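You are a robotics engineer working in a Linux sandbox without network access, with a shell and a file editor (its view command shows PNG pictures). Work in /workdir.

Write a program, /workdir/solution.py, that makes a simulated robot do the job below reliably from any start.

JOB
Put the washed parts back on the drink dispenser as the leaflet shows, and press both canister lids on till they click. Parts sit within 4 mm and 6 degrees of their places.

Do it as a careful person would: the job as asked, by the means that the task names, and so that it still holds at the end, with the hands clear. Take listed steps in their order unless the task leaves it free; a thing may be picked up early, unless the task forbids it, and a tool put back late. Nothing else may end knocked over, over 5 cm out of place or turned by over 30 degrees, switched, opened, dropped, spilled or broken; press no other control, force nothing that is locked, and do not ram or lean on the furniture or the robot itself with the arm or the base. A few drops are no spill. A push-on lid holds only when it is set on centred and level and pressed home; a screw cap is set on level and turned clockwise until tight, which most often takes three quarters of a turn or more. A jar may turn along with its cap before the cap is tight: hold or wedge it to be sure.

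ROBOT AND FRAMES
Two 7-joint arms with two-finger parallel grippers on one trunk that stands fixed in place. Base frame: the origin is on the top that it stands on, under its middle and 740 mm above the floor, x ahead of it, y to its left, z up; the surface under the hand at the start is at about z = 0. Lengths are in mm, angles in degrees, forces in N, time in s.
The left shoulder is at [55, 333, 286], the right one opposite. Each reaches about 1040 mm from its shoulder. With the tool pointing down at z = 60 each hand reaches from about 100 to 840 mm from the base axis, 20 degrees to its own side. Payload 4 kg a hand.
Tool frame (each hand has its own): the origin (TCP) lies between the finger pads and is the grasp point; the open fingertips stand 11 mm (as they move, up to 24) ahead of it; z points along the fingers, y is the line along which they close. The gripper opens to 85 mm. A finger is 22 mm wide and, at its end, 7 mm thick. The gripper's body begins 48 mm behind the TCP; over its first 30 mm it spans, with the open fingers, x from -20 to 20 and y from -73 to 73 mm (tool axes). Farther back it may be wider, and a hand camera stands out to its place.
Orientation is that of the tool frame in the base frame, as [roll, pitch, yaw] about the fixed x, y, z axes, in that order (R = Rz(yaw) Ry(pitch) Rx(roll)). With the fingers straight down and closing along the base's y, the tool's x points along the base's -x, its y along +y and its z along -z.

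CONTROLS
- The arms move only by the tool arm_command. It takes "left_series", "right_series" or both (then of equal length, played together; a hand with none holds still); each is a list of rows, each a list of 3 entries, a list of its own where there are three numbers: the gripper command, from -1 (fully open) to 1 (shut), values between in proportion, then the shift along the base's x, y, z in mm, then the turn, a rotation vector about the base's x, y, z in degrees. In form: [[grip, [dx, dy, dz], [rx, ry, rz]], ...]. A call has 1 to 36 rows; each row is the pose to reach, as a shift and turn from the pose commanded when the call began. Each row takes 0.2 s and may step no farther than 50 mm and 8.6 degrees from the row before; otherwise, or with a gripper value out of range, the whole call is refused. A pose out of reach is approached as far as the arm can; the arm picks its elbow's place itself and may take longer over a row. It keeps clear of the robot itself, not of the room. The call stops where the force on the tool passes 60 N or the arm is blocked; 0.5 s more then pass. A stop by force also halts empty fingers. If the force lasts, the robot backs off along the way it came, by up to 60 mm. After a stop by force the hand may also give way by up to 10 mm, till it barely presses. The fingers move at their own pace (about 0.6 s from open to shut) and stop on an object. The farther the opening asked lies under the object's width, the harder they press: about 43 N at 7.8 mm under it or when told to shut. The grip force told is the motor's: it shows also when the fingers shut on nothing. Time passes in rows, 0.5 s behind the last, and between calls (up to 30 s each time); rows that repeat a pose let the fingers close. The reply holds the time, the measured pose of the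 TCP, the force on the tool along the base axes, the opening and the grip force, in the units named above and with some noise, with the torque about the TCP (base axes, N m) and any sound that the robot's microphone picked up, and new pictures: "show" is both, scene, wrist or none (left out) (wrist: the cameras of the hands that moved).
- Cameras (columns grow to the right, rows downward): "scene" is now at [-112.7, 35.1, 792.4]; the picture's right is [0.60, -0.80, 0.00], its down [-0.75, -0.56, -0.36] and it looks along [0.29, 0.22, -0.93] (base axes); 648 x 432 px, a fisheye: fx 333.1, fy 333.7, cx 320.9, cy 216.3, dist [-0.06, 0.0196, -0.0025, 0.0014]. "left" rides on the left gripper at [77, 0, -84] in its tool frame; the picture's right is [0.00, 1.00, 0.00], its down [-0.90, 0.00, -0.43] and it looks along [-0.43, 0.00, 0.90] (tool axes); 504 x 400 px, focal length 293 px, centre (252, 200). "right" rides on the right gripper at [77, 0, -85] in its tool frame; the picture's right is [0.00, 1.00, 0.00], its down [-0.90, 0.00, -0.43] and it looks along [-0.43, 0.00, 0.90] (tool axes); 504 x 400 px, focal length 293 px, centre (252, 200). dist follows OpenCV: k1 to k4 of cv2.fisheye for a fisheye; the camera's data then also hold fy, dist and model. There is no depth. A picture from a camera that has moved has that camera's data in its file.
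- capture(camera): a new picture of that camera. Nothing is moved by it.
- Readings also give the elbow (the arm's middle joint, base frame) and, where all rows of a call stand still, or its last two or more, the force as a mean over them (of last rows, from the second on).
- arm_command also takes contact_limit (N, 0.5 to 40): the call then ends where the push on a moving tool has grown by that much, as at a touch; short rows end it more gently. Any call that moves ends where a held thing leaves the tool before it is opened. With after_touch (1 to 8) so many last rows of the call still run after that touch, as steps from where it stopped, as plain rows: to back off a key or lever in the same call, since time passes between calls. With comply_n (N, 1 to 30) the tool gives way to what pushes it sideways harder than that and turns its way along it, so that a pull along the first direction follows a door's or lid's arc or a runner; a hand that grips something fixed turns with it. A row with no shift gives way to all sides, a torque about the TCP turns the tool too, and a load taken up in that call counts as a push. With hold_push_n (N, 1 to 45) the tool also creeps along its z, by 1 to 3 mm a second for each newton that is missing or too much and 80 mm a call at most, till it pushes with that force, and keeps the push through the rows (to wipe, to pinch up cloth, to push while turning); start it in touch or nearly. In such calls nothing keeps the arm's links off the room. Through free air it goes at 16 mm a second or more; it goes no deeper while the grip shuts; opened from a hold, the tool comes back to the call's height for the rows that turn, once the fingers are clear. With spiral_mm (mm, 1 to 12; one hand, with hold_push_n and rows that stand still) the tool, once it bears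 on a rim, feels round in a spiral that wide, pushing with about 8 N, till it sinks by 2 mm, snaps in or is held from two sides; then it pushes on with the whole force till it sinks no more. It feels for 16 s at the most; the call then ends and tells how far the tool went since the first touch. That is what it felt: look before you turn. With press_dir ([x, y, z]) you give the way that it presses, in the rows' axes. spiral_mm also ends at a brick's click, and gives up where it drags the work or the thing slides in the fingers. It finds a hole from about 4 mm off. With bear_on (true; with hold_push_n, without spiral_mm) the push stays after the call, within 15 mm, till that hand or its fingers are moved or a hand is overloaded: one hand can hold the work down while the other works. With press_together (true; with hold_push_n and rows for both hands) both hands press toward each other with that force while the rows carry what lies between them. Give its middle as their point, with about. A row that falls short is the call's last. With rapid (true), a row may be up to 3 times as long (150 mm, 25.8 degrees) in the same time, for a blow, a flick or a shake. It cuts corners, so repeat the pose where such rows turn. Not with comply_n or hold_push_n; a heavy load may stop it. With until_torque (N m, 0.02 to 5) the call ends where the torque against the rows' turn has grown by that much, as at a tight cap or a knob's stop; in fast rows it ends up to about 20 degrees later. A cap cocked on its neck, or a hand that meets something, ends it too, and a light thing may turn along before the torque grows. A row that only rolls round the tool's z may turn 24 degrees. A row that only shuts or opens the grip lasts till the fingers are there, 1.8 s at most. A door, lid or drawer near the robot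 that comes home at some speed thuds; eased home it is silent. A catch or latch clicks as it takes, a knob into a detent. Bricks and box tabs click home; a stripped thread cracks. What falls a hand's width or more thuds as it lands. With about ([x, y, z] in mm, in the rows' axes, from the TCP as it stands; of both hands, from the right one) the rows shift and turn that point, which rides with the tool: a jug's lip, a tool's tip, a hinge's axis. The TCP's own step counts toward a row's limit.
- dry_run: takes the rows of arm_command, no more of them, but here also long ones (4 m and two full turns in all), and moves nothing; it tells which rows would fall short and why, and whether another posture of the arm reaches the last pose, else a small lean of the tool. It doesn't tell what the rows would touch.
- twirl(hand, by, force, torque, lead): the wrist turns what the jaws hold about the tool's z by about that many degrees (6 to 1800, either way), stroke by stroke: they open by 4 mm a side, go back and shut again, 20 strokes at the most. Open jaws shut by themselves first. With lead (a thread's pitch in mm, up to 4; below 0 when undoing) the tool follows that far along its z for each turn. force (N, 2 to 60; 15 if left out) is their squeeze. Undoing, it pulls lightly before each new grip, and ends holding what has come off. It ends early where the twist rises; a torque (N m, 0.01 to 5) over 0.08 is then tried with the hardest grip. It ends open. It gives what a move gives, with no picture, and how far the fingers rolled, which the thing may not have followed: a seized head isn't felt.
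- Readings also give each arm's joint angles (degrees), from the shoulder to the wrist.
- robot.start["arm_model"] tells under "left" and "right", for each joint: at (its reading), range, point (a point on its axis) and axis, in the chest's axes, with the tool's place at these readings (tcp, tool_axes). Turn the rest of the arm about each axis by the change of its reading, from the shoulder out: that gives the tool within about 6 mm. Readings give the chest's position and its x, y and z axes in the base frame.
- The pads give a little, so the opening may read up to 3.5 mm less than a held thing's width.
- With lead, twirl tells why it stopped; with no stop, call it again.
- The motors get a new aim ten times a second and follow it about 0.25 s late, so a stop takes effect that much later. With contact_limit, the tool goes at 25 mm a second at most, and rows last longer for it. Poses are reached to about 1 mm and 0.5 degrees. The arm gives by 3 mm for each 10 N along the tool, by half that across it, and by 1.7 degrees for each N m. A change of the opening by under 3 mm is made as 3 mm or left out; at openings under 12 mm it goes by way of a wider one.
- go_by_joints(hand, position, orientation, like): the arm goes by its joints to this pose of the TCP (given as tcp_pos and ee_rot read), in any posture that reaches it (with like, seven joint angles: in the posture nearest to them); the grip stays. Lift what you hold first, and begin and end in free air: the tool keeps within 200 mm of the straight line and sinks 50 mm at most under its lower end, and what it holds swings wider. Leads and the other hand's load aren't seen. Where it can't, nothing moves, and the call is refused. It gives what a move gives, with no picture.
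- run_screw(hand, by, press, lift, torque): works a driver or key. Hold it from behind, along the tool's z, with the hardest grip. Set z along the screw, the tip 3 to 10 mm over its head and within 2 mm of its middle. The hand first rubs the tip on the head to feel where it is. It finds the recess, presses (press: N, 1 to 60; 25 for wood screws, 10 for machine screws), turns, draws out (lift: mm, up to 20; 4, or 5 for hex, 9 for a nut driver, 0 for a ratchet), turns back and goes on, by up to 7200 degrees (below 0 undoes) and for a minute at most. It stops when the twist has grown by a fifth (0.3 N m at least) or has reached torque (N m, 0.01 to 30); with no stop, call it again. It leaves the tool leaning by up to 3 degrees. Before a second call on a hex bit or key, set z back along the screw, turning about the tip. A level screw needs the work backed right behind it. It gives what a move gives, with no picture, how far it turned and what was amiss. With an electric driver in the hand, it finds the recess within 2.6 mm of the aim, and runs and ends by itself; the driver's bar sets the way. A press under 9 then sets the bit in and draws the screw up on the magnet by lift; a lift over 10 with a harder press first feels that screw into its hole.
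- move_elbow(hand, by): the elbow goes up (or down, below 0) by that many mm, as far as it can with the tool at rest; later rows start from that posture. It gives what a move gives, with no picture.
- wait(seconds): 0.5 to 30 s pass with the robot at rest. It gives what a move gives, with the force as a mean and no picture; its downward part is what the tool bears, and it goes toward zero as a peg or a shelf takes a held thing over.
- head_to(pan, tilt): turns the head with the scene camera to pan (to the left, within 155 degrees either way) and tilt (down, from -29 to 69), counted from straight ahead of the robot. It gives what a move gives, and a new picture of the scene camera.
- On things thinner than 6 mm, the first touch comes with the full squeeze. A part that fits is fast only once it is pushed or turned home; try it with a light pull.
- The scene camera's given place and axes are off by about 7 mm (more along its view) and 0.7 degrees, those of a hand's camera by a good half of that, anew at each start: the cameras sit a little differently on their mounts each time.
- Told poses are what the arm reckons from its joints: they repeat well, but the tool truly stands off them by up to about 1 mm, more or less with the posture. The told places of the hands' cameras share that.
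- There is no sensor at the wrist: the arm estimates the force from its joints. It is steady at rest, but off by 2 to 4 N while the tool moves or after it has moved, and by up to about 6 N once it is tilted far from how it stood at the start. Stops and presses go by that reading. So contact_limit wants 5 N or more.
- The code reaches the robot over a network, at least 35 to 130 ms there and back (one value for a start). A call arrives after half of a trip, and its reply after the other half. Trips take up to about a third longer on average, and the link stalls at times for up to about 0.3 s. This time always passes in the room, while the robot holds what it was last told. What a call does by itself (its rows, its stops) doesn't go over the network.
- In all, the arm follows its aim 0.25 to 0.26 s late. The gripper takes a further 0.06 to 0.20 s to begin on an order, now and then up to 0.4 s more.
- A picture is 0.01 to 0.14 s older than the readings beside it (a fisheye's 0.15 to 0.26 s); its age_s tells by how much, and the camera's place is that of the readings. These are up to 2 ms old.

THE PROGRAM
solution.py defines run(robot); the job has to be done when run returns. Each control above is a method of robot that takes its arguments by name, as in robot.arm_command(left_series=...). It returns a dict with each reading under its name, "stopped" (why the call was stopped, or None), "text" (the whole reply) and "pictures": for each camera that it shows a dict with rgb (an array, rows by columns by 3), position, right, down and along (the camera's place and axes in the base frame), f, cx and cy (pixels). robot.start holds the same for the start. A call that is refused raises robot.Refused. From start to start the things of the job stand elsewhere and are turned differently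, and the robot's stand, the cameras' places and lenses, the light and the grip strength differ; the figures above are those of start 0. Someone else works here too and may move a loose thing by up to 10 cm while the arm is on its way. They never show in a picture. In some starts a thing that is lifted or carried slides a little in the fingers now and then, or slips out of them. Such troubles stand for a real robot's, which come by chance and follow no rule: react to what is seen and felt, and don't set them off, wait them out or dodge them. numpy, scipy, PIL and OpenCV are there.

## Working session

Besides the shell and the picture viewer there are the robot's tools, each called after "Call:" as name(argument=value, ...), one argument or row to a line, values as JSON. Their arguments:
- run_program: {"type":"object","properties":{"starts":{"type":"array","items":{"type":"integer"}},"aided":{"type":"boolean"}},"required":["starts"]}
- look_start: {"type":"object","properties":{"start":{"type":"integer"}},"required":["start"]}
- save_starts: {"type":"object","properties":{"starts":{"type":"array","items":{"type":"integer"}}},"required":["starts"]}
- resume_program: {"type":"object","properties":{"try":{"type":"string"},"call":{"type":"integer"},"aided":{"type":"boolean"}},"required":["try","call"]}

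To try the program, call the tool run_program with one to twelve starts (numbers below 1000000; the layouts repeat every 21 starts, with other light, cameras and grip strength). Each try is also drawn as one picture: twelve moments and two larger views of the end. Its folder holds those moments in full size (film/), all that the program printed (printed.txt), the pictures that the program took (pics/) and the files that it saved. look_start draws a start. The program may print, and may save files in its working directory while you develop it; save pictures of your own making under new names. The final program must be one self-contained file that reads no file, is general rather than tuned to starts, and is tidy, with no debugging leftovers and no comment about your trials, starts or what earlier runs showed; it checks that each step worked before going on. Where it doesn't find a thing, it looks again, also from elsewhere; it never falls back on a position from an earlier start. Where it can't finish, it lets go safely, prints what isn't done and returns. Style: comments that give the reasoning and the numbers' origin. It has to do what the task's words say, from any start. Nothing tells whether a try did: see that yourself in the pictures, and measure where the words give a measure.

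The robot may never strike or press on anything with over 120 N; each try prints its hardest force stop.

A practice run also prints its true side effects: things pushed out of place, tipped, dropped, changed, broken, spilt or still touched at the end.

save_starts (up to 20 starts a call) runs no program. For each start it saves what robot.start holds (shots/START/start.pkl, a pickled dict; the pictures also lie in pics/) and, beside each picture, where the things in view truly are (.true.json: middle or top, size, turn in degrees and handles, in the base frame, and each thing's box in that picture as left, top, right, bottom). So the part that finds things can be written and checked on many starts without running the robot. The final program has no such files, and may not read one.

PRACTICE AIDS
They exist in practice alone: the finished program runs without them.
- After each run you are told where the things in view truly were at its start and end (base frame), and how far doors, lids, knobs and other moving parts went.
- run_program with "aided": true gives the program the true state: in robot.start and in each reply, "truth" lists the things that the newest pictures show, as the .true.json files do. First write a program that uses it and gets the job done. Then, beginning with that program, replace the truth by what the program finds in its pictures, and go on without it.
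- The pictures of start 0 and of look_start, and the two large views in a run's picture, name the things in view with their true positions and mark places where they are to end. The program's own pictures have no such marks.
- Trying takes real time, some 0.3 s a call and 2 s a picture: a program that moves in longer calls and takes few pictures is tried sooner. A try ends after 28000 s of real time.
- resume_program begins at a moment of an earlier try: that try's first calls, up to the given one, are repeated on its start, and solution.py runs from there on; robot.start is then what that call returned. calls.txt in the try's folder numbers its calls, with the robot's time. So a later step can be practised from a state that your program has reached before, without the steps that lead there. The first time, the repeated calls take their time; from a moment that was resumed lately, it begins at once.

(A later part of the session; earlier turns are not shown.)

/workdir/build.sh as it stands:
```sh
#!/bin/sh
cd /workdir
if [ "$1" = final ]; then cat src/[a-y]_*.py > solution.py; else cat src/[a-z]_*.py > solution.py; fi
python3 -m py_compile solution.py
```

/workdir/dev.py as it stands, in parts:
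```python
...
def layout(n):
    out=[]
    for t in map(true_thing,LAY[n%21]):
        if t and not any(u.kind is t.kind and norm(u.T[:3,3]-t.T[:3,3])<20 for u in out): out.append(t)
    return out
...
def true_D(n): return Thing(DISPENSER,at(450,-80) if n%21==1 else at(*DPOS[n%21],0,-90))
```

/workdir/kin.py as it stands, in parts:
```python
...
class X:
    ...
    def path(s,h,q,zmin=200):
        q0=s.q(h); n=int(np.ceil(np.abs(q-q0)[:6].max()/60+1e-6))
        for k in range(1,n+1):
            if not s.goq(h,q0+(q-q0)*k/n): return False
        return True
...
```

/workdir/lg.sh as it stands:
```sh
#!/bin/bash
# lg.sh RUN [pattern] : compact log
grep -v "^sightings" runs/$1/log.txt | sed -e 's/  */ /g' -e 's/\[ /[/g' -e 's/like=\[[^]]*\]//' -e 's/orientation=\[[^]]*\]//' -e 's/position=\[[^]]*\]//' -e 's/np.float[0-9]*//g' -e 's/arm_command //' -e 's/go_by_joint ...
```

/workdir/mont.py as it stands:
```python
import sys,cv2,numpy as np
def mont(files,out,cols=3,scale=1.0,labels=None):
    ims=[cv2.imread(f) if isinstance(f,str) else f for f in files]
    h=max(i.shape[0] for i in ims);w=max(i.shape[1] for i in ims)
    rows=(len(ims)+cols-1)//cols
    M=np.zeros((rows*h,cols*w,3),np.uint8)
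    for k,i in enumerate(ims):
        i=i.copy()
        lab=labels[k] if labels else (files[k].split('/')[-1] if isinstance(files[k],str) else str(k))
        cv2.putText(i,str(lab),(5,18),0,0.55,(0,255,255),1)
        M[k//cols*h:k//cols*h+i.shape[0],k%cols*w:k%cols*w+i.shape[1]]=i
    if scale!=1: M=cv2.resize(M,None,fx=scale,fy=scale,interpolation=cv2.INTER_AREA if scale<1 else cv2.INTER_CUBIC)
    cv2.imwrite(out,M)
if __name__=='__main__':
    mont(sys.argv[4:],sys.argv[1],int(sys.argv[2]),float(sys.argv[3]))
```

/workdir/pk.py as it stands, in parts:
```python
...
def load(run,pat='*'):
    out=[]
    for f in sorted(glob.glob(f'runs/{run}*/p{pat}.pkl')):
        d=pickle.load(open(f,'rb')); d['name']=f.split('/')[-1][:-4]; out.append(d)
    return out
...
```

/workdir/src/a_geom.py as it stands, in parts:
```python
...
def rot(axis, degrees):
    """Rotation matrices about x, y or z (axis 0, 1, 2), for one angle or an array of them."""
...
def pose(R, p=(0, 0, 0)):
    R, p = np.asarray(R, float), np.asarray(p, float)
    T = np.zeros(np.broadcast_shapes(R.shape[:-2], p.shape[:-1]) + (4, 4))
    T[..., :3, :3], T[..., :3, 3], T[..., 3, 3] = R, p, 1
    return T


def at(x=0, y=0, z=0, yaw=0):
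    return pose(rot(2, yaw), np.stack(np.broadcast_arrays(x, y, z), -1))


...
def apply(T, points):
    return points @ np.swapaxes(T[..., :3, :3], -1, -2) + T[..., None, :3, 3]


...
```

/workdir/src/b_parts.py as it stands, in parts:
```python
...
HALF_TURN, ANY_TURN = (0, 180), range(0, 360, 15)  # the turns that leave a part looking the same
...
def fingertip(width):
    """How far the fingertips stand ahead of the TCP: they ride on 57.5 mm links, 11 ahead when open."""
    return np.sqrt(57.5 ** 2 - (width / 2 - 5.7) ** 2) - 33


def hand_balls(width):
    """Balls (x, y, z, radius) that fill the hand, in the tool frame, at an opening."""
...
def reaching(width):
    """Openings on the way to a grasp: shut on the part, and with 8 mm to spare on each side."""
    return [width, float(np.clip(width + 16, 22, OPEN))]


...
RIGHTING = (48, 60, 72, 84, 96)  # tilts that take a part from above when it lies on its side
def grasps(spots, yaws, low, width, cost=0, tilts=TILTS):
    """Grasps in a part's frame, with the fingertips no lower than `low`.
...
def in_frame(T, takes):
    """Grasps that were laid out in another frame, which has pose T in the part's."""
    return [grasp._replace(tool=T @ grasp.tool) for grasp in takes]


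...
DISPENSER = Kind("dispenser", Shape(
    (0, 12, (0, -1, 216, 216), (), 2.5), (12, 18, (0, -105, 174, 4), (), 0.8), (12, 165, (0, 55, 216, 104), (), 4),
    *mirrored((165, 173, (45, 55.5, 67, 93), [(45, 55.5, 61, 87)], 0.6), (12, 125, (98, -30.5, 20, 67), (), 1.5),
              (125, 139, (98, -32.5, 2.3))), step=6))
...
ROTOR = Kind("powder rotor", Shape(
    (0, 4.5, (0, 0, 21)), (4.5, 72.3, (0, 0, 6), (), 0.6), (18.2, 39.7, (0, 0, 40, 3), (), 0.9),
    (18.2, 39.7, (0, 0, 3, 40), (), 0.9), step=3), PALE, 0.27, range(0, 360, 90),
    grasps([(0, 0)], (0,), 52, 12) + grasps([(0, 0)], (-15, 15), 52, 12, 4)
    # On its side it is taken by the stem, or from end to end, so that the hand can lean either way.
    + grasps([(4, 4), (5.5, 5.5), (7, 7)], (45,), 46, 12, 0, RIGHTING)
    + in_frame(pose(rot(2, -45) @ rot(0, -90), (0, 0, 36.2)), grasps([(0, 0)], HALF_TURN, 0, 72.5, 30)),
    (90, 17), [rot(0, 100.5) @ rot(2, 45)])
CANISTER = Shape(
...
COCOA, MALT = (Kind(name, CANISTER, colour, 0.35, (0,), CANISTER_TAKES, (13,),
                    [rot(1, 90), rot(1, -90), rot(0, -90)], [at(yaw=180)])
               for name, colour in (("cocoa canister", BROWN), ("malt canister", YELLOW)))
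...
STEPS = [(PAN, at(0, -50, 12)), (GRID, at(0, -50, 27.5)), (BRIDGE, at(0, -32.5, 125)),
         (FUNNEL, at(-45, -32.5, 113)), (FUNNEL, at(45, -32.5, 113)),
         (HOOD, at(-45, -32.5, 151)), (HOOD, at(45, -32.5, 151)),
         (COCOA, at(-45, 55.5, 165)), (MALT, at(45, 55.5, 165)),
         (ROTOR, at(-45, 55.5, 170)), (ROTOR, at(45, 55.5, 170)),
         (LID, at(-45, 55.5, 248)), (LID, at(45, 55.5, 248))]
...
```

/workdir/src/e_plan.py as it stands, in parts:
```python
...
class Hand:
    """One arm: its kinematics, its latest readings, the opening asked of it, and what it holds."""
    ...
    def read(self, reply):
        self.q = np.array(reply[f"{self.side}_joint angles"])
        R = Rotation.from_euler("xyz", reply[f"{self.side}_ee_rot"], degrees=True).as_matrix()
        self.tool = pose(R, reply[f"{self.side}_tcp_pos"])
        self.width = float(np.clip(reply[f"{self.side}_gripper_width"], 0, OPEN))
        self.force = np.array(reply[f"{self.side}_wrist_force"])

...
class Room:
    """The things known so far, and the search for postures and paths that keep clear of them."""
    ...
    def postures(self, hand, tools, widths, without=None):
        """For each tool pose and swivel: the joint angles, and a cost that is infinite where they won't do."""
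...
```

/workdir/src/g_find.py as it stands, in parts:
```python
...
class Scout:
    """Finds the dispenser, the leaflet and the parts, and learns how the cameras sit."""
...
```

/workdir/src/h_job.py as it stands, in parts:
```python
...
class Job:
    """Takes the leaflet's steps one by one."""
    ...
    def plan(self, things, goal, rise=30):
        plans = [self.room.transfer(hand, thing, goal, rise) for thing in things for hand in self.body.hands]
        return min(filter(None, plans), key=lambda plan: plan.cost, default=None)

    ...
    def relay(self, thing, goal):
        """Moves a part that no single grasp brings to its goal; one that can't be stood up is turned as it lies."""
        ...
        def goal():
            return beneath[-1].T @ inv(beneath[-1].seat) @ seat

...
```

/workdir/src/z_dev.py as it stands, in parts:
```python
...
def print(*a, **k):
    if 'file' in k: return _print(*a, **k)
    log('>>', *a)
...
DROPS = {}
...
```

```bash
cd /workdir; sed -i 's/grasps(\[(0, 0)\], HALF_TURN, 0, 72.5, 30)/grasps([(0, 0)], HALF_TURN, -3, 72.5, 30)/' src/b_parts.py; grep -n "72.5" src/b_parts.py
cat > /tmp/t70.py <<'E'
__import__('sys').path.insert(0,'/workdir')
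from dev import *
from multiprocessing import Pool
class J(Job):
    def __init__(s,room,H): s.room=room; s.body=type('B',(),dict(hands=H))
    def take(s,plan): s.first=plan
    def deliver(s,h,way,goal): s.place=goal(); return s.first.thing
n=6
def one(yaw):
    st=pickle.load(open(f'shots/{n}/start.pkl','rb')); H=[Hand(st,s) for s in ('left','right')]; H[0].other,H[1].other=H[1],H[0]
    room=Room(); room.things=[t for t in layout(n) if t.kind is not DISPENSER]+[true_D(n)]; room.floor=0
    room.dispenser=room.things[-1]; job=J(room,H)
    for k,(kind,seat) in enumerate(STEPS[:11]):
        t=[t for t in room.things if t.kind is kind and t.seat is None][0]; goal=room.dispenser.T@seat
        if k<10: t.T=goal; t.seat=seat
    t.T=at(618,900,0,yaw)@ROTOR.rests[1]; t1=time.time()
    near_=[(u.kind.name,u.T[:2,3].round().tolist()) for u in room.things if u is not t and norm((u.T-t.T)[:2,3])<200]
    p=job.plan([t],goal,90); how='direct'
    if not p:
        can=[any(np.isfinite(room.postures(h,t.T@kind.turns@g.tool,reaching(g.width),t)[1]).any() for g in kind.takes if g.width==w for h in H[:1]) for w in (12,72.5)]
        how=f'notake {can}'
        if any(can):
            try: job.relay(t,goal); how='relay' if t.T[2,2]>0.9 else 'turn'; p=job.first
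            except Trouble as e: how='fail'
    return yaw,how,round(time.time()-t1),p and (p.grasp.width,p.take.tools[0][:3,2].round(2).tolist()),near_,apply(inv(room.dispenser.T),np.array([618,900,0.]))
with Pool(2) as p:
    for r in p.map(one,range(0,360,30),1): print(r)
E
timeout 550 python3 /tmp/t70.py
```

```text
140:    + in_frame(pose(rot(2, -45) @ rot(0, -90), (0, 0, 36.2)), grasps([(0, 0)], HALF_TURN, -3, 72.5, 30)),
(0, 'relay', 4, (12, [-0.0, 0.65, -0.76]), [], array([[-550.,  298.,    0.]]))
(30, 'turn', 19, (72.5, [0.27, 0.35, -0.9]), [], array([[-550.,  298.,    0.]]))
(60, 'turn', 17, (72.5, [0.06, 0.44, -0.9]), [], array([[-550.,  298.,    0.]]))
(90, 'turn', 14, (72.5, [-0.12, 0.74, -0.66]), [], array([[-550.,  298.,    0.]]))
(120, 'notake [False, False]', 0, None, [], array([[-550.,  298.,    0.]]))
(150, 'notake [False, False]', 0, None, [], array([[-550.,  298.,    0.]]))
(180, 'notake [False, False]', 0, None, [], array([[-550.,  298.,    0.]]))
(210, 'notake [False, False]', 0, None, [], array([[-550.,  298.,    0.]]))
(240, 'turn', 17, (72.5, [0.42, 0.44, -0.8]), [], array([[-550.,  298.,    0.]]))
(270, 'relay', 4, (12, [0.65, 0.0, -0.76]), [], array([[-550.,  298.,    0.]]))
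(300, 'relay', 4, (12, [0.41, 0.24, -0.88]), [], array([[-550.,  298.,    0.]]))
(330, 'relay', 4, (12, [0.24, 0.41, -0.88]), [], array([[-550.,  298.,    0.]]))
```

View /workdir/runs/037_start153/film.png

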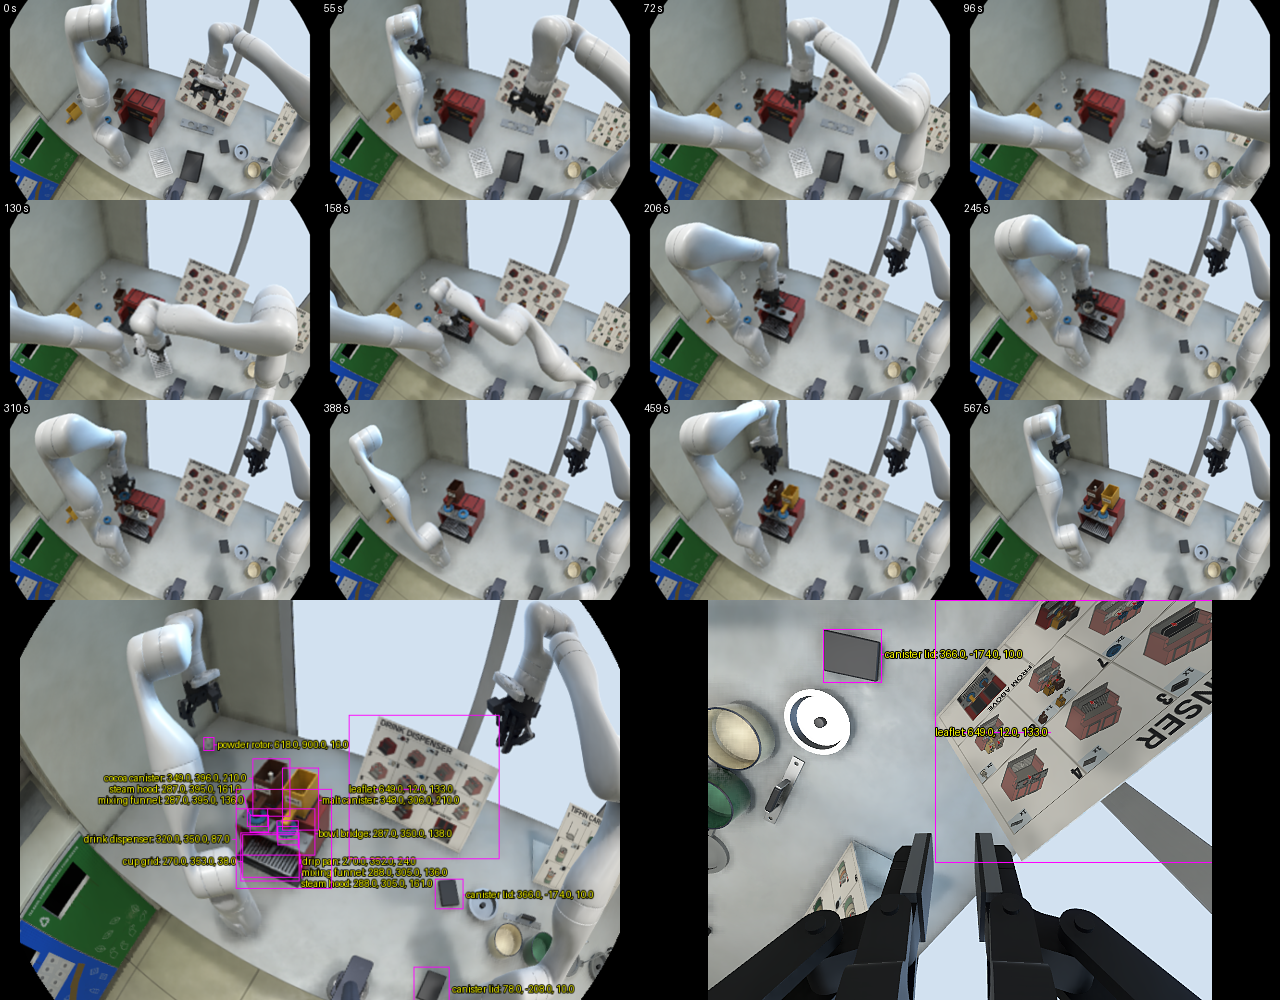

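```bash
cd /workdir; python3 - <<'E'
p='src/b_parts.py'; s=open(p).read()
old=s[s.index("    # On its side it is taken by the stem"):s.index("    (90, 17), [rot(0, 100.5)")]
new='''    # On its side it is stood up by its stem; where the hand can't lean that way, it is first moved as it lies.
    + grasps([(4, 4), (5.5, 5.5), (7, 7)], (45,), 46, 12, 0, RIGHTING)
    + in_frame(pose(rot(2, -45) @ rot(0, -90), (0, 0, 36.2)),
               grasps([(0, -27)], (90, -90), -4, 12, 20) + grasps([(0, 0)], HALF_TURN, -3, 72.5, 30)),
'''
open(p,'w').write(s.replace(old,new))
E
python3 - <<'E'
__import__('sys').path.insert(0,'/workdir')
from dev import *
R=ROTOR.rests[1]
for g in ROTOR.takes:
    T=R@ROTOR.turns@g.tool; k=T[:,2,2].argmin(); T=T[k]
    if T[2,2]<-0.55 and g.cost>=20:
        B=hand_balls(g.width); B2=hand_balls(reaching(g.width)[1])
        print(g.width,round(g.cost),T[:3,2].round(2).tolist(),T[:3,0].round(2).tolist(),'floor',round(min((apply(T,b[:,:3])[:,2]-b[:,3]).min() for b in (B,B2)),1),'tip',apply(g.tool,np.array([0,0,fingertip(g.width)]))[0])
E
timeout 500 python3 /tmp/t70.py | cut -c1-90
```

```text
12 26 [-0.0, 0.79, -0.61] [-0.0, -0.61, -0.79] floor -4.3 tip [-1.8 -1.8 54.2]
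12 32 [-0.0, 0.65, -0.76] [-0.0, -0.76, -0.65] floor 1.8 tip [-2.7 -2.7 55.5]
12 38 [-0.0, 0.48, -0.88] [-0.0, -0.88, -0.48] floor 2.5 tip [-3.4 -3.4 56.5]
12 44 [-0.0, 0.28, -0.96] [-0.0, -0.96, -0.28] floor 3.8 tip [-3.7 -3.7 56.9]
12 50 [-0.0, 0.08, -1.0] [0.0, -1.0, -0.08] floor 5.6 tip [-3.7 -3.7 56.9]
12 27 [-0.0, 0.79, -0.61] [-0.0, -0.61, -0.79] floor -2.2 tip [-0.3 -0.3 54.2]
12 33 [-0.0, 0.65, -0.76] [-0.0, -0.76, -0.65] floor 3.9 tip [-1.2 -1.2 55.5]
12 39 [-0.0, 0.48, -0.88] [-0.0, -0.88, -0.48] floor 4.6 tip [-1.9 -1.9 56.5]
12 45 [-0.0, 0.28, -0.96] [-0.0, -0.96, -0.28] floor 5.9 tip [-2.2 -2.2 56.9]
12 51 [-0.0, 0.08, -1.0] [0.0, -1.0, -0.08] floor 7.6 tip [-2.2 -2.2 56.9]
12 27 [-0.0, 0.79, -0.61] [-0.0, -0.61, -0.79] floor -0.1 tip [ 1.2  1.2 54.2]
12 33 [-0.0, 0.65, -0.76] [-0.0, -0.76, -0.65] floor 6.0 tip [ 0.3  0.3 55.5]
12 39 [-0.0, 0.48, -0.88] [-0.0, -0.88, -0.48] floor 6.7 tip [-0.4 -0.4 56.5]
12 45 [-0.0, 0.28, -0.96] [-0.0, -0.96, -0.28] floor 7.9 tip [-0.7 -0.7 56.9]
12 51 [-0.0, 0.08, -1.0] [0.0, -1.0, -0.08] floor 9.7 tip [-0.7 -0.7 56.9]
12 29 [-0.0, 0.18, -0.98] [-0.0, -0.98, -0.18] floor 4.8 tip [-2.8 -2.8 63.2]
12 35 [-0.0, 0.38, -0.92] [-0.0, -0.92, -0.38] floor 5.6 tip [-1.2 -1.2 60.9]
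12 35 [-0.0, -0.03, -1.0] [-0.0, -1.0, 0.03] floor 7.9 tip [-1.2 -1.2 65.5]
12 41 [0.0, 0.57, -0.82] [-0.0, -0.82, -0.57] floor 6.4 tip [ 0.3  0.3 58.7]
12 41 [0.0, -0.23, -0.97] [-0.0, -0.97, 0.23] floor 7.9 tip [ 0.3  0.3 67.7]
12 47 [-0.0, 0.73, -0.69] [-0.0, -0.69, -0.73] floor 7.0 tip [ 1.7  1.7 56.7]
12 47 [-0.0, -0.43, -0.9] [-0.0, -0.9, 0.43] floor 7.7 tip [ 1.7  1.7 69.7]
12 53 [-0.0, -0.61, -0.79] [-0.0, -0.79, 0.61] floor 7.3 tip [ 3.   3.  71.4]
12 29 [-0.0, 0.18, -0.98] [-0.0, 0.98, 0.18] floor 4.8 tip [-2.8 -2.8 63.2]
12 35 [-0.0, -0.03, -1.0] [-0.0, 1.0, -0.03] floor 7.9 tip [-1.2 -1.2 65.5]
12 35 [-0.0, 0.38, -0.92] [-0.0, 0.92, 0.38] floor 5.6 tip [-1.2 -1.2 60.9]
12 41 [0.0, -0.23, -0.97] [-0.0, 0.97, -0.23] floor 7.9 tip [ 0.3  0.3 67.7]
12 41 [-0.0, 0.57, -0.82] [-0.0, 0.82, 0.57] floor 6.4 tip [ 0.3  0.3 58.7]
12 47 [-0.0, -0.43, -0.9] [-0.0, 0.9, -0.43] floor 7.7 tip [ 1.7  1.7 69.7]
12 47 [-0.0, 0.73, -0.69] [-0.0, 0.69, 0.73] floor 7.0 tip [ 1.7  1.7 56.7]
12 53 [0.0, -0.61, -0.79] [-0.0, 0.79, -0.61] floor 7.3 tip [ 3.   3.  71.4]
72.5 30 [-0.0, 0.18, -0.98] [-1.0, 0.0, 0.0] floor 4.9 tip [-2.1 -2.1 36.2]
72.5 36 [0.21, 0.18, -0.96] [-0.98, 0.04, -0.2] floor 5.5 tip [ 1.1 -2.1 36.2]
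72.5 36 [-0.21, 0.18, -0.96] [-0.98, -0.04, 0.2] floor 5.5 tip [-2.1  1.1 36.2]
72.5 42 [0.41, 0.17, -0.9] [-0.91, 0.07, -0.4] floor 5.8 tip [ 4.2 -2.1 36.2]
72.5 42 [-0.41, 0.17, -0.9] [-0.91, -0.07, 0.4] floor 5.8 tip [-2.1  4.2 36.2]
72.5 48 [0.59, 0.15, -0.8] [-0.81, 0.11, -0.58] floor 6.0 tip [ 7.  -2.1 36.2]
72.5 48 [-0.59, 0.15, -0.8] [-0.81, -0.11, 0.58] floor 6.0 tip [-2.1  7.  36.2]
72.5 54 [-0.67, 0.14, -0.73] [-0.74, -0.12, 0.66] floor -6.3 tip [ 9.4 -2.1 36.2]
72.5 54 [0.67, 0.14, -0.73] [-0.74, 0.12, -0.66] floor -6.3 tip [-2.1  9.4 36.2]
72.5 30 [-0.0, 0.18, -0.98] [1.0, -0.0, -0.0] floor 4.9 tip [-2.1 -2.1 36.2]
72.5 36 [-0.21, 0.18, -0.96] [0.98, 0.04, -0.2] floor 5.5 tip [-2.1  1.1 36.2]
72.5 36 [0.21, 0.18, -0.96] [0.98, -0.04, 0.2] floor 5.5 tip [ 1.1 -2.1 36.2]
72.5 42 [-0.41, 0.17, -0.9] [0.91, 0.07, -0.4] floor 5.8 tip [-2.1  4.2 36.2]
72.5 42 [0.41, 0.17, -0.9] [0.91, -0.07, 0.4] floor 5.8 tip [ 4.2 -2.1 36.2]
72.5 48 [-0.59, 0.15, -0.8] [0.81, 0.11, -0.58] floor 6.0 tip [-2.1  7.  36.2]
72.5 48 [0.59, 0.15, -0.8] [0.81, -0.11, 0.58] floor 6.0 tip [ 7.  -2.1 36.2]
72.5 54 [0.67, 0.14, -0.73] [0.74, -0.12, 0.66] floor -6.3 tip [-2.1  9.4 36.2]
72.5 54 [-0.67, 0.14, -0.73] [0.74, 0.12, -0.66] floor -6.3 tip [ 9.4 -2.1 36.2]
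(0, 'relay', 4, (12, [-0.0, 0.65, -0.76]), [], array([[-550.,  298.,    0.]]))
(30, 'turn', 22, (72.5, [0.27, 0.35, -0.9]), [], array([[-550.,  298.,    0.]]))
(60, 'turn', 21, (72.5, [0.06, 0.44, -0.9]), [], array([[-550.,  298.,    0.]]))
(90, 'turn', 17, (12, [0.61, 0.0, -0.79]), [], array([[-550.,  298.,    0.]]))
(120, 'turn', 9, (12, [0.53, 0.3, -0.79]), [], array([[-550.,  298.,    0.]]))
(150, 'turn', 9, (12, [0.3, 0.53, -0.79]), [], array([[-550.,  298.,    0.]]))
(180, 'turn', 13, (12, [0.0, 0.61, -0.79]), [], array([[-550.,  298.,    0.]]))
(210, 'notake [False, False]', 0, None, [], array([[-550.,  298.,    0.]]))
(240, 'turn', 22, (72.5, [0.42, 0.44, -0.8]), [], array([[-550.,  298.,    0.]]))
(270, 'relay', 5, (12, [0.65, 0.0, -0.76]), [], array([[-550.,  298.,    0.]]))
(300, 'relay', 4, (12, [0.16, 0.09, -0.98]), [], array([[-550.,  298.,    0.]]))
(330, 'relay', 5, (12, [0.09, 0.16, -0.98]), [], array([[-550.,  298.,    0.]]))
```

```bash
cd /workdir; sed -i 's/grasps(\[(0, -27)\], (90, -90), -4, 12, 20)/grasps([(0, -27)], (90, -90), -5.5, 12, 20)/' src/b_parts.py
cp src/z_dev.py /tmp/z_dev_clean.py
cat >> src/z_dev.py <<'E'

# dev only: rotors are dropped, and the first grasp afterwards is one of the new ones
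MODES = ['ends', 'back']
_take2 = Job.take
def take2(self, plan):
    if plan.thing.kind is ROTOR and plan.thing.loose and MODES and not STATE['busy']:
        DROPS['powder rotor'] = (1, 40, 45); STATE['busy'] = True; STATE['mode'] = MODES.pop(0)
    elif getattr(plan.thing, 'marked', False):
        _take2(self, plan); STATE['mode'] = None; return
    _take2(self, plan)
STATE = dict(busy=False, mode=None)
Job.take = take2
_recover = Scout.recover
def recover(self, lost, seat):
    t = _recover(self, lost, seat)
    if t and t.kind is ROTOR and t.T[2, 2] < 0.5 and STATE['mode']: t.marked = True
    return t
Scout.recover = recover
_transfer = Room.transfer
def transfer(self, hand, thing, goal, rise):
    if not getattr(thing, 'marked', False): return _transfer(self, hand, thing, goal, rise)
    full = ROTOR.takes
    ROTOR.takes = [g for g in full if (g.width > 50 if STATE['mode'] == 'ends' else g.width < 50 and g.tool[2, 2] > 0.35)]
    try: return _transfer(self, hand, thing, goal, rise)
    finally: ROTOR.takes = full
Room.transfer = transfer
_step = Job.step
def step(self, kind, seat):
    if kind not in (COCOA, MALT, ROTOR): return True
    STATE['busy'] = False
    return _step(self, kind, seat)
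Job.step = step
E
./build.sh
```

```text
(no output)
```

Call:
run_program(
  starts=[6,9,3,13],
  aided=true,
)

```text
start 6: the program ran to its end; ended at 541 s after 252 calls; force stops 0; side effects: none; picture: runs/038_start6/film.png
truly, at the start (base frame, mm): drip pan middle [182.0, -30.0, 12.0], turned 8.0 degrees; cup grid middle [141.0, 139.0, 11.0], turned -138.0 degrees; bowl bridge middle [439.0, 23.0, 13.0], turned -85.0 degrees; mixing funnel middle [546.0, 670.0, 23.0], turned -69.0 degrees; steam hood middle [292.0, 683.0, 10.0], turned -44.0 degrees; cocoa canister middle [381.0, 554.0, 45.0], turned -80.0 degrees; powder rotor middle [550.0, 852.0, 37.0], turned -128.0 degrees; mixing funnel middle [280.0, 867.0, 23.0], turned 123.0 degrees; steam hood middle [232.0, 554.0, 10.0], turned 161.0 degrees; malt canister middle [127.0, 802.0, 45.0], turned -96.0 degrees; powder rotor middle [437.0, 743.0, 37.0], turned 80.0 degrees; canister lid middle [366.0, -174.0, 10.0], turned 113.0 degrees; canister lid middle [78.0, -208.0, 10.0], turned 86.0 degrees; leaflet middle [649.0, 12.0, 133.0], turned -98.0 degrees; drink dispenser middle [320.0, 350.0, 87.0], turned -90.0 degrees
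truly, at the end (base frame, mm): drip pan middle [182.0, -30.0, 12.0], turned 8.0 degrees; cup grid middle [141.0, 139.0, 11.0], turned -138.0 degrees; bowl bridge middle [439.0, 23.0, 13.0], turned -85.0 degrees; mixing funnel middle [546.0, 670.0, 23.0], turned -69.0 degrees; steam hood middle [292.0, 683.0, 10.0], turned -44.0 degrees; cocoa canister middle [349.0, 395.0, 210.0], turned -90.0 degrees; powder rotor middle [376.0, 306.0, 207.0], turned -89.0 degrees; mixing funnel middle [280.0, 867.0, 23.0], turned 123.0 degrees; steam hood middle [232.0, 554.0, 10.0], turned 161.0 degrees; malt canister middle [349.0, 306.0, 210.0], turned -90.0 degrees; powder rotor middle [376.0, 396.0, 207.0], turned -90.0 degrees; canister lid middle [366.0, -174.0, 10.0], turned 113.0 degrees; canister lid middle [78.0, -208.0, 10.0], turned 86.0 degrees; drink dispenser middle [320.0, 350.0, 87.0], turned -90.0 degrees; leaflet middle [649.0, 12.0, 133.0], turned -98.0 degrees; tiffin lid middle [365.0, -298.0, 10.0], turned -90.0 degrees

start 9: the program ran to its end; ended at 465 s after 221 calls; force stops 0; side effects: none; picture: runs/038_start9/film.png
truly, at the start (base frame, mm): drip pan middle [258.0, -70.0, 12.0], turned 14.0 degrees; cup grid middle [232.0, 71.0, 11.0], turned 1.0 degrees; bowl bridge middle [343.0, 193.0, 13.0], turned -2.0 degrees; mixing funnel middle [310.0, 744.0, 23.0], turned 163.0 degrees; steam hood middle [495.0, 546.0, 10.0], turned 155.0 degrees; cocoa canister middle [263.0, 512.0, 45.0], turned -95.0 degrees; powder rotor middle [232.0, 873.0, 37.0], turned 156.0 degrees; mixing funnel middle [85.0, 609.0, 23.0], turned -123.0 degrees; steam hood middle [202.0, 787.0, 10.0], turned 132.0 degrees; malt canister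 middle [289.0, 605.0, 45.0], turned -98.0 degrees; powder rotor middle [582.0, 568.0, 37.0], turned 62.0 degrees; canister lid middle [436.0, -39.0, 10.0], turned -87.0 degrees; canister lid middle [422.0, -146.0, 10.0], turned 82.0 degrees; leaflet middle [630.0, -10.0, 133.0], turned -85.0 degrees; drink dispenser middle [320.0, 350.0, 87.0], turned -90.0 degrees
truly, at the end (base frame, mm): drip pan middle [258.0, -70.0, 12.0], turned 14.0 degrees; cup grid middle [232.0, 71.0, 11.0], turned 1.0 degrees; bowl bridge middle [343.0, 193.0, 13.0], turned -2.0 degrees; mixing funnel middle [310.0, 744.0, 23.0], turned 163.0 degrees; cocoa canister middle [348.0, 396.0, 210.0], turned -90.0 degrees; powder rotor middle [374.0, 395.0, 207.0], turned -91.0 degrees; mixing funnel middle [85.0, 609.0, 23.0], turned -123.0 degrees; steam hood middle [202.0, 787.0, 10.0], turned 132.0 degrees; malt canister middle [349.0, 305.0, 210.0], turned -90.0 degrees; powder rotor middle [376.0, 304.0, 207.0], turned -91.0 degrees; canister lid middle [436.0, -39.0, 10.0], turned -87.0 degrees; canister lid middle [422.0, -146.0, 10.0], turned 82.0 degrees; drink dispenser middle [320.0, 350.0, 87.0], turned -90.0 degrees; leaflet middle [630.0, -10.0, 133.0], turned -85.0 degrees; tiffin lid middle [365.0, -298.0, 10.0], turned -90.0 degrees

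start 3: the program ran to its end; ended at 688 s after 241 calls; force stops 0; side effects: none; picture: runs/038_start3/film.png
truly, at the start (base frame, mm): drip pan middle [303.0, 250.0, 12.0], turned 1.0 degrees; cup grid middle [330.0, 376.0, 11.0], turned -3.0 degrees; bowl bridge middle [302.0, 484.0, 13.0], turned 2.0 degrees; steam hood middle [177.0, 815.0, 10.0], turned 131.0 degrees; cocoa canister middle [302.0, 809.0, 45.0], turned -93.0 degrees; mixing funnel middle [428.0, 1019.0, 23.0], turned -9.0 degrees; steam hood middle [91.0, 1029.0, 10.0], turned -79.0 degrees; malt canister middle [505.0, 888.0, 45.0], turned 56.0 degrees; powder rotor middle [156.0, 936.0, 37.0], turned 17.0 degrees; canister lid middle [486.0, 195.0, 10.0], turned -37.0 degrees; canister lid middle [111.0, 139.0, 10.0], turned -134.0 degrees; tiffin lid middle [365.0, 2.0, 10.0], turned -90.0 degrees; medium tiffin tin middle [263.0, -95.0, 24.0], turned -90.0 degrees; tiffin handle middle [358.0, -165.0, 21.0], turned -90.0 degrees; drink dispenser middle [320.0, 650.0, 87.0], turned -90.0 degrees; deep tiffin tin middle [263.0, -232.0, 28.0], turned -90.0 degrees
truly, at the end (base frame, mm): drip pan middle [303.0, 250.0, 12.0], turned 1.0 degrees; cup grid middle [330.0, 376.0, 11.0], turned -3.0 degrees; bowl bridge middle [302.0, 484.0, 13.0], turned 2.0 degrees; cocoa canister middle [349.0, 694.0, 210.0], turned -90.0 degrees; powder rotor middle [293.0, 824.0, 16.0], turned -36.0 degrees; mixing funnel middle [428.0, 1019.0, 23.0], turned -9.0 degrees; steam hood middle [91.0, 1029.0, 10.0], turned -79.0 degrees; malt canister middle [348.0, 606.0, 210.0], turned -90.0 degrees; canister lid middle [486.0, 195.0, 10.0], turned -37.0 degrees; canister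 lid middle [111.0, 139.0, 10.0], turned -134.0 degrees; drink dispenser middle [320.0, 650.0, 87.0], turned -90.0 degrees; tiffin lid middle [365.0, 2.0, 10.0], turned -90.0 degrees; medium tiffin tin middle [263.0, -95.0, 24.0], turned -90.0 degrees; tiffin handle middle [358.0, -165.0, 21.0], turned -90.0 degrees

start 13: the program ran to its end; ended at 542 s after 198 calls; force stops 0; side effects: none; picture: runs/038_start13/film.png
truly, at the start (base frame, mm): drip pan middle [217.0, -55.0, 12.0], turned -2.0 degrees; cup grid middle [232.0, 67.0, 11.0], turned 4.0 degrees; bowl bridge middle [295.0, 172.0, 13.0], turned -3.0 degrees; mixing funnel middle [270.0, 816.0, 23.0], turned 86.0 degrees; steam hood middle [21.0, 540.0, 10.0], turned 158.0 degrees; cocoa canister middle [284.0, 545.0, 45.0], turned -94.0 degrees; powder rotor middle [516.0, 427.0, 37.0], turned -175.0 degrees; mixing funnel middle [367.0, 786.0, 23.0], turned -174.0 degrees; steam hood middle [56.0, 757.0, 10.0], turned -179.0 degrees; malt canister middle [456.0, 715.0, 45.0], turned -171.0 degrees; powder rotor middle [314.0, 682.0, 37.0], turned -74.0 degrees; canister lid middle [354.0, -168.0, 10.0], turned -7.0 degrees; canister lid middle [197.0, -231.0, 10.0], turned -150.0 degrees; leaflet middle [591.0, 50.0, 133.0], turned -103.0 degrees; drink dispenser middle [270.0, 350.0, 87.0], turned -90.0 degrees
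truly, at the end (base frame, mm): drip pan middle [217.0, -55.0, 12.0], turned -2.0 degrees; cup grid middle [232.0, 67.0, 11.0], turned 4.0 degrees; bowl bridge middle [295.0, 172.0, 13.0], turned -3.0 degrees; mixing funnel middle [270.0, 816.0, 23.0], turned 86.0 degrees; steam hood middle [21.0, 540.0, 10.0], turned 158.0 degrees; cocoa canister middle [298.0, 395.0, 210.0], turned -90.0 degrees; powder rotor middle [454.0, 350.0, 16.0], turned 99.0 degrees; steam hood middle [56.0, 757.0, 10.0], turned -179.0 degrees; malt canister middle [299.0, 305.0, 210.0], turned -90.0 degrees; powder rotor middle [325.0, 396.0, 207.0], turned -180.0 degrees; canister lid middle [354.0, -168.0, 10.0], turned -7.0 degrees; canister lid middle [197.0, -231.0, 10.0], turned -150.0 degrees; drink dispenser middle [270.0, 350.0, 87.0], turned -90.0 degrees; leaflet middle [591.0, 50.0, 133.0], turned -103.0 degrees; tiffin lid middle [315.0, -298.0, 10.0], turned -90.0 degrees
```

```bash
cd /workdir; for s in 6 9 3 13; do echo "== $s"; ./lg.sh 038_start$s "^>>|^PLAN.*rotor|^fallen" | awk '/^PLAN/{p=$0; n++; next} {if(n){print n" x "substr(p,1,130); n=0}; print substr($0,1,170)} END{if(n)print n" x "substr(p,1,130)}' | head -50; done
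```

```text
== 6
1 x PLAN 0.6s ('left', 'powder rotor', 24, [0. , 0. , 76.5], [0.0, 0.0, -1.0], [-47.9, 47.1, 0. , 79.3, 0. , 53.6, -32.9], [-12. , 6.2
>> FORCED DROP (1, 40, 45) [436.6 744.4 115.1]
>> the powder rotor slipped out
fallen 9.0s 0.24 ([464.7, 816.2, 19.1], [0.45, 0.88, -0.15], ([-16.3, -29.8, 39.1, 26.6], 99))
26 x PLAN 0.2s ('left', 'powder rotor', 23, [0. , 0. , 76.5], [0.0, 0.0, -1.0], [-31.7, 33.6, 0. , 109.3, 0. , 37.1, -148.4], [-12. , 6
>> lower failed
1 x PLAN 0.6s ('left', 'powder rotor', 24, [0. , 0. , 76.5], [0.0, 0.0, -1.0], [-31.7, 33.6, 0. , 109.3, 0. , 37.1, 76.6], [-12. , 6.2
>> the powder rotor is not where it was
2 x PLAN 0.3s ('left', 'powder rotor', 31, [2.8, 0. , 78.3], [-0.21, 0.0, -0.98], [-46.6, 58.8, 0. , 54.3, 1.5, 55. , -6.5], [-7.9, 6.
>> FORCED DROP (1, 40, 45) [546.9 851.3 115.4]
>> the powder rotor slipped out
fallen 5.7s 0.26 ([628.2, 868.6, 19. ], [0.85, 0.5, -0.16], ([-29.8, -15.4, 39. , 26.8], 99))
25 x PLAN 0.4s ('left', 'powder rotor', 29, [-2.8, 0. , 78.3], [0.21, 0.0, -0.98], [-33.6, 35. , 0. , 107.7, -14.2, 44.9, -45.9], [-7.9
>> lower failed
>> lower failed
>> the powder rotor slipped out
fallen 5.5s 0.0 None
fallen 7.6s 0.13 ([471.7, 502.1, -0. ], [0.0, -0.0, 1.0], ([0.7, 2.1, -0. , 1.2], 0))
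1 x PLAN 0.3s ('left', 'powder rotor', 25, [0. , 0. , 76.5], [0.0, 0.0, -1.0], [-22.9, 35.7, 0. , 104.6, 0. , 39.7, 11.6], [4.2, 5.6, 
>> All parts are in place.
== 9
1 x PLAN 0.7s ('left', 'powder rotor', 24, [0. , 0. , 76.5], [0.0, 0.0, -1.0], [-24.7, 48.5, 0. , 76.1, 0. , 55.4, -41.1], [-11.9, 6.2
>> the powder rotor is not where it was
1 x PLAN 0.8s ('left', 'powder rotor', 25, [0. , 0. , 76.5], [0.0, 0.0, -1.0], [-24.6, 48.5, 0. , 76.2, 0. , 55.3, 52.2], [-11.9, 6.2,
>> the powder rotor is not where it was
1 x PLAN 0.5s ('left', 'powder rotor', 24, [0. , 0. , 76.5], [0.0, 0.0, -1.0], [-24.6, 57.1, 0. , 57. , 0. , 65.9, 54.4], [-11.9, 6.2,
>> FORCED DROP (1, 40, 45) [643. 594.8 116.9]
>> the powder rotor slipped out
fallen 10.5s 0.24 ([707.2, 590.2, 22.1], [0.82, -0.55, -0.16], ([-29.8, 21.2, 42.1, 26.4], 99))
29 x PLAN 0.3s ('left', 'powder rotor', 23, [0. , 0. , 76.5], [0.0, 0.0, -1.0], [-14.9, 38.4, 0. , 98.6, -0. , 43. , 104.8], [-12. , 6.
>> lower failed
1 x PLAN 0.8s ('left', 'powder rotor', 24, [0. , 0. , 76.5], [0.0, 0.0, -1.0], [-72.7, 48.2, 0. , 76.9, 0. , 54.9, 97.1], [-12. , 6.2,
>> lower failed
1 x PLAN 0.3s ('left', 'powder rotor', 24, [0. , 0. , 76.5], [0.0, 0.0, -1.0], [-8.9, 37.5, 0. , 100.7, -0. , 41.9, -36.2], [4.3, 5.4,
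>> the powder rotor is not where it was
1 x PLAN 0.3s ('left', 'powder rotor', 24, [0. , 0. , 76.5], [0.0, 0.0, -1.0], [-9. , 37.4, 0. , 100.7, -0. , 41.9, -46.1], [4.3, 5.4,
>> the powder rotor slipped out
fallen 7.4s 0.26 ([568. , 463.9, -0. ], [0.0, -0.0, 1.0], ([1. , -0.1, -0. , 1. ], 0))
1 x PLAN 0.3s ('left', 'powder rotor', 23, [0. , 0. , 76.5], [0.0, 0.0, -1.0], [-14.9, 43.2, 0. , 87.8, 0. , 48.9, -105.1], [4.4, 5.5,
>> All parts are in place.
== 3
>> the malt canister slipped out
fallen 25.9s 0.35 ([477.7, 903.8, -0. ], [0.0, -0.0, 1.0], ([-1. , 0.7, -0. , 0.4], 0))
>> the malt canister slipped out
fallen 43.3s 0.32 ([466.3, 891.5, -0. ], [-0.0, -0.0, 1.0], ([-0.7, 0.3, -0. , -0.2], 0))
>> the malt canister slipped out
fallen 35.0s 0.32 ([450.8, 891.8, -0. ], [-0.0, -0.0, 1.0], ([-0.5, 0.8, -0. , -0.1], 0))
1 x PLAN 0.6s ('left', 'powder rotor', 24, [0. , 0. , 76.5], [0.0, 0.0, -1.0], [-81.3, 53.4, 0. , 65.2, 0. , 61.4, 64.7], [-49.5, 26.3
>> FORCED DROP (1, 40, 45) [155.8 935.6 116.3]
>> the powder rotor slipped out
fallen 12.4s 0.22 ([226.6, 965.8, 23.5], [-0.02, 0.98, -0.18], ([-0.4, -36.2, 43.5, -26.1], 99))
30 x PLAN 0.3s ('left', 'powder rotor', 29, [-2.8, 0. , 78.3], [0.21, 0.0, -0.98], [-61.4, 64.7, 0. , 40.8, 11.5, 69.5, 112.3], [-33.7,
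>> FORCED DROP (1, 40, 45) [350.2 977.4 208.4]
>> the powder rotor slipped out
fallen 7.5s 0.28 ([345.7, 947.1, 20.7], [0.69, -0.71, -0.16], ([-25.3, 26.1, 40.7, 26.4], 99))
32 x PLAN 0.3s ('left', 'powder rotor', 67, [16.1, 16.1, 64. ], [-0.67, -0.67, -0.31], [-84.9, 61.3, 0. , 64.4, -22.3, 74.7, -40.3], [-
>> lower failed
>> the powder rotor could not be set down
>> there is no place for the powder rotor
>> there is no place for the powder rotor
>> there is no place for the powder rotor
>> there is no place for the powder rotor
>> there is no place for the powder rotor
>> there is no place for the powder rotor
>> there is no place for the powder rotor
>> there is no place for the powder rotor
>> there is no place for the powder rotor
>> there is no place for the powder rotor
>> Not done: powder rotor, canister lid, canister lid
== 13
1 x PLAN 0.6s ('left', 'powder rotor', 25, [0. , 0. , 76.5], [0.0, 0.0, -1.0], [-12.2, 37.5, 0. , 100.5, -0. , 42. , 10.1], [-14.1, -0
>> FORCED DROP (1, 40, 45) [526. 430.8 133.8]
>> the powder rotor slipped out
fallen 8.4s 0.25 ([582.2, 463.7, 21. ], [0.97, 0.16, -0.15], ([-34.8, -6.3, 41. , -26. ], 99))
15 x PLAN 0.6s ('left', 'powder rotor', 63, [13.8, 13.8, 67.8], [-0.61, -0.61, -0.5], [26. , 51. , 0. , 104.8, 45.6, 54.8, 26.8], [-32.
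>> the powder rotor slipped out
fallen 7.2s 0.27 ([590.2, 366.2, 21.5], [0.86, 0.49, -0.16], ([-30.8, -17.8, 41.5, 25.4], 99))
16 x PLAN 0.3s ('left', 'powder rotor', 43, [13.4, 13.4, 63.2], [-0.71, -0.71, -0.0], [-12.3, 46.6, 0. , 93.6, -7.5, 48.9, -27.3], [-40
>> the powder rotor slipped out
fallen 3.9s 0.0 None
fallen 7.7s 0.09 ([398.1, 514.1, 42.7], [0.97, -0.03, -0.24], ([-32.9, -12.9, 62.7, -21.7], 99))
12 x PLAN 0.7s ('left', 'powder rotor', 31, [-2.8, 0. , 78.3], [0.21, 0.0, -0.98], [-42.7, 28.3, 0. , 122.8, -14.4, 38. , -35.3], [-26.
>> the powder rotor is not where it was
fallen 6.9s 0.21 ([395.3, 530.6, 20.6], [0.98, -0.1, -0.15], ([-35.7, 3.6, 40.6, -26.5], 99))
14 x PLAN 0.4s ('left', 'powder rotor', 30, [-2.8, 0. , 78.3], [0.21, 0.0, -0.98], [-15.9, 35.9, 0. , 105.5, 4.3, 50.3, 12.9], [-9.3, -
>> FORCED DROP (1, 40, 45) [421.1 450.8 175.1]
>> the powder rotor slipped out
fallen 5.4s 0.17 ([499.1, 482.8, 22.2], [0.98, -0.12, -0.17], ([-34.9, 3.8, 42.2, 25.8], 99))
14 x PLAN 0.5s ('left', 'powder rotor', 67, [13.8, 13.8, 67.8], [-0.61, -0.61, -0.5], [-10.9, 67.2, 0. , 58.8, 7. , 93.9, 8.8], [-30. ,
>> lower failed
>> the powder rotor could not be set down
>> there is no place for the powder rotor
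>> there is no place for the powder rotor
>> there is no place for the powder rotor
>> there is no place for the powder rotor
>> there is no place for the powder rotor
>> there is no place for the powder rotor
>> there is no place for the powder rotor
>> there is no place for the powder rotor
>> there is no place for the powder rotor
>> there is no place for the powder rotor
>> Not done: powder rotor, canister lid, canister lid
```

```bash
cd /workdir; ./lg.sh 038_start3 | grep -n -E "PLAN.*malt" | cut -c1-200 | head; ./lg.sh 038_start3 | awk '/PLAN.*malt/{f=1} f' | cut -c1-190 | head -32
```

```text
71:PLAN 0.2s ('left', 'malt canister', 35, [0. , -3. , 85.6], [0.0, 0.0, -1.0], [-53.6, 71.2, 0. , 23.6, -0. , 85.2, 87.2], [-41.7, 17.7, 0. , 96.1, -0. , 66.2, -138.4])
95:PLAN 0.2s ('left', 'malt canister', 33, [0. , -3. , 85.6], [0.0, 0.0, -1.0], [-53.8, 70.6, 0. , 24.9, 0. , 84.5, 87.4], [-41.7, 17.7, 0. , 96.1, -0. , 66.2, -138.4])
125:PLAN 0.2s ('left', 'malt canister', 23, [0. , -3. , 85.6], [0.0, 0.0, -1.0], [-54. , 66.2, 0. , 34.9, 0. , 78.9, 81.2], [-41.7, 17.7, 0. , 96.1, -0. , 66.2, -138.4])
155:PLAN 0.2s ('left', 'malt canister', 23, [0. , -3. , 85.6], [0.0, 0.0, -1.0], [-55.1, 64.3, 0. , 39.2, -0. , 76.5, -100.8], [-41.7, 17.7, 0. , 96.1, -0. , 66.3, 41.5])
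PLAN 0.2s ('left', 'malt canister', 35, [0. , -3. , 85.6], [0.0, 0.0, -1.0], [-53.6, 71.2, 0. , 23.6, -0. , 85.2, 87.2], [-41.7, 17.7, 0. , 96.1, -0. , 66.2, -138.4])
 #32 123s J left    -> [295.8 793.2 339.5] q [-63. 29. 0. 61. -0. 89. 143.] w 14.1 F [2.1 0.8 0.2] 
 #33 125s J left    -> [454.8 892.7 198.4] q [-55. 63. -0. 22. 0. 96. 89.] w 14.1 F [-1.3 2.2 1.5] 
 #34 127s left 4 rows to -0.74 [0. 0. 0.] [0. 0. 0.] -> [454.6 892.9 199.4] q [-55. 63. -0. 21. 0. 96. 89.] w 73.9 F [-1.1 2.7 -0.1] 
 #35 127s capture camera=left 
 view 15 left [522. 845.6 289.4]
refresh 0.4s True malt canister [481.5 904.2 -0. ] [0.73, 1.0] ([-1.1, 1.2, -0. , 0.3], 0)
 #36 131s left 9 rows to -0.74 [26.4 9.7 -90.2] [0. -0. -0.2] cl=8 -> [480.6 902.5 108.5] q [-54. 70. -0. 21. 0. 89. 88.] w 73.9 F [0.7 1.3 1. ] 
 #37 132s capture camera=left 
 view 16 left [547.7 854.8 198.6]
 #38 133s left 2 rows to -0.74 [3.4 -0.1 -22.9] [0.1 -0.1 0.4] cl=8 -> [484.4 902.2 86.6] q [-54. 72. -0. 23. 0. 86. 87.] w 73.9 F [-0.6 1.9 1.7] 
 #39 133s capture camera=left 
 view 17 left [551.8 854.9 176.6]
 #40 135s left 4 rows to 1.00 [0. 0. 0.] [0. 0. 0.] -> [484.4 902.5 86. ] q [-54. 72. -0. 22. 0. 86. 87.] w 58.1 F [-0.9 1.3 0.1] 
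 #41 137s left 10 rows to 1.00 [-29.7 -8.8 113.1] [0.1 -0.1 0. ] -> [471.9 899.2 142.7] q [-54. 67. -0. 23. 0. 90. 88.] w 4.0 F [2.3 2.4 -1.2] stopped in row 6 (left hand): the held thing le
 #42 137s wait seconds=0.5 
>> the malt canister slipped out
 #43 138s capture camera=left 
 view 18 left [539. 851.4 232.7]
 #44 142s J left    -> [295.5 793.3 389.8] q [-64. 30. -1. 51. 0. 99. 144.] w 0.0 F [1.3 2.3 -0.4] 
 #45 143s left 4 rows to -1.00 [0. 0. 0.] [0. 0. 0.] -> [295.9 793.3 390.4] q [-64. 30. -1. 51. 0. 99. 144.] w 85.1 F [0.7 2.1 -0.9] 
 #46 144s capture camera=left 
 view 19 left [306.9 711.6 480.3]
fallen 25.9s 0.35 ([477.7, 903.8, -0. ], [0.0, -0.0, 1.0], ([-1. , 0.7, -0. , 0.4], 0))
PLAN 0.2s ('left', 'malt canister', 33, [0. , -3. , 85.6], [0.0, 0.0, -1.0], [-53.8, 70.6, 0. , 24.9, 0. , 84.5, 87.4], [-41.7, 17.7, 0. , 96.1, -0. , 66.2, -138.4])
 #47 185s left 4 rows to -0.51 [0. 0. 0.] [0. 0. 0.] -> [295.9 793.2 390.4] q [-64. 30. -1. 51. 0. 99. 144.] w 64.5 F [0.7 2.1 -1. ] 
 #48 194s J left    -> [371.6 605.4 287.9] q [-40. 16. 2. 91. -0. 73. -138.] w 64.5 F [-1.1 -0.5 -0.4] 
 #49 195s capture camera=left 
 view 20 left [289.5 607.5 378.1]
preview ('dispenser', [-1.3, 0.2, -0. , 0.1])
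 #50 197s J left    -> [446.4 678.5 340. ] q [-42. 29. 1. 61. -0. 90. -138.] w 64.5 F [-0.4 0.9 -0.9] 
 #51 204s J left    -> [454.1 893.6 199.1] q [-55. 63. -1. 21. 1. 96. 89.] w 64.5 F [-0.5 -0.9 1.4] 
```

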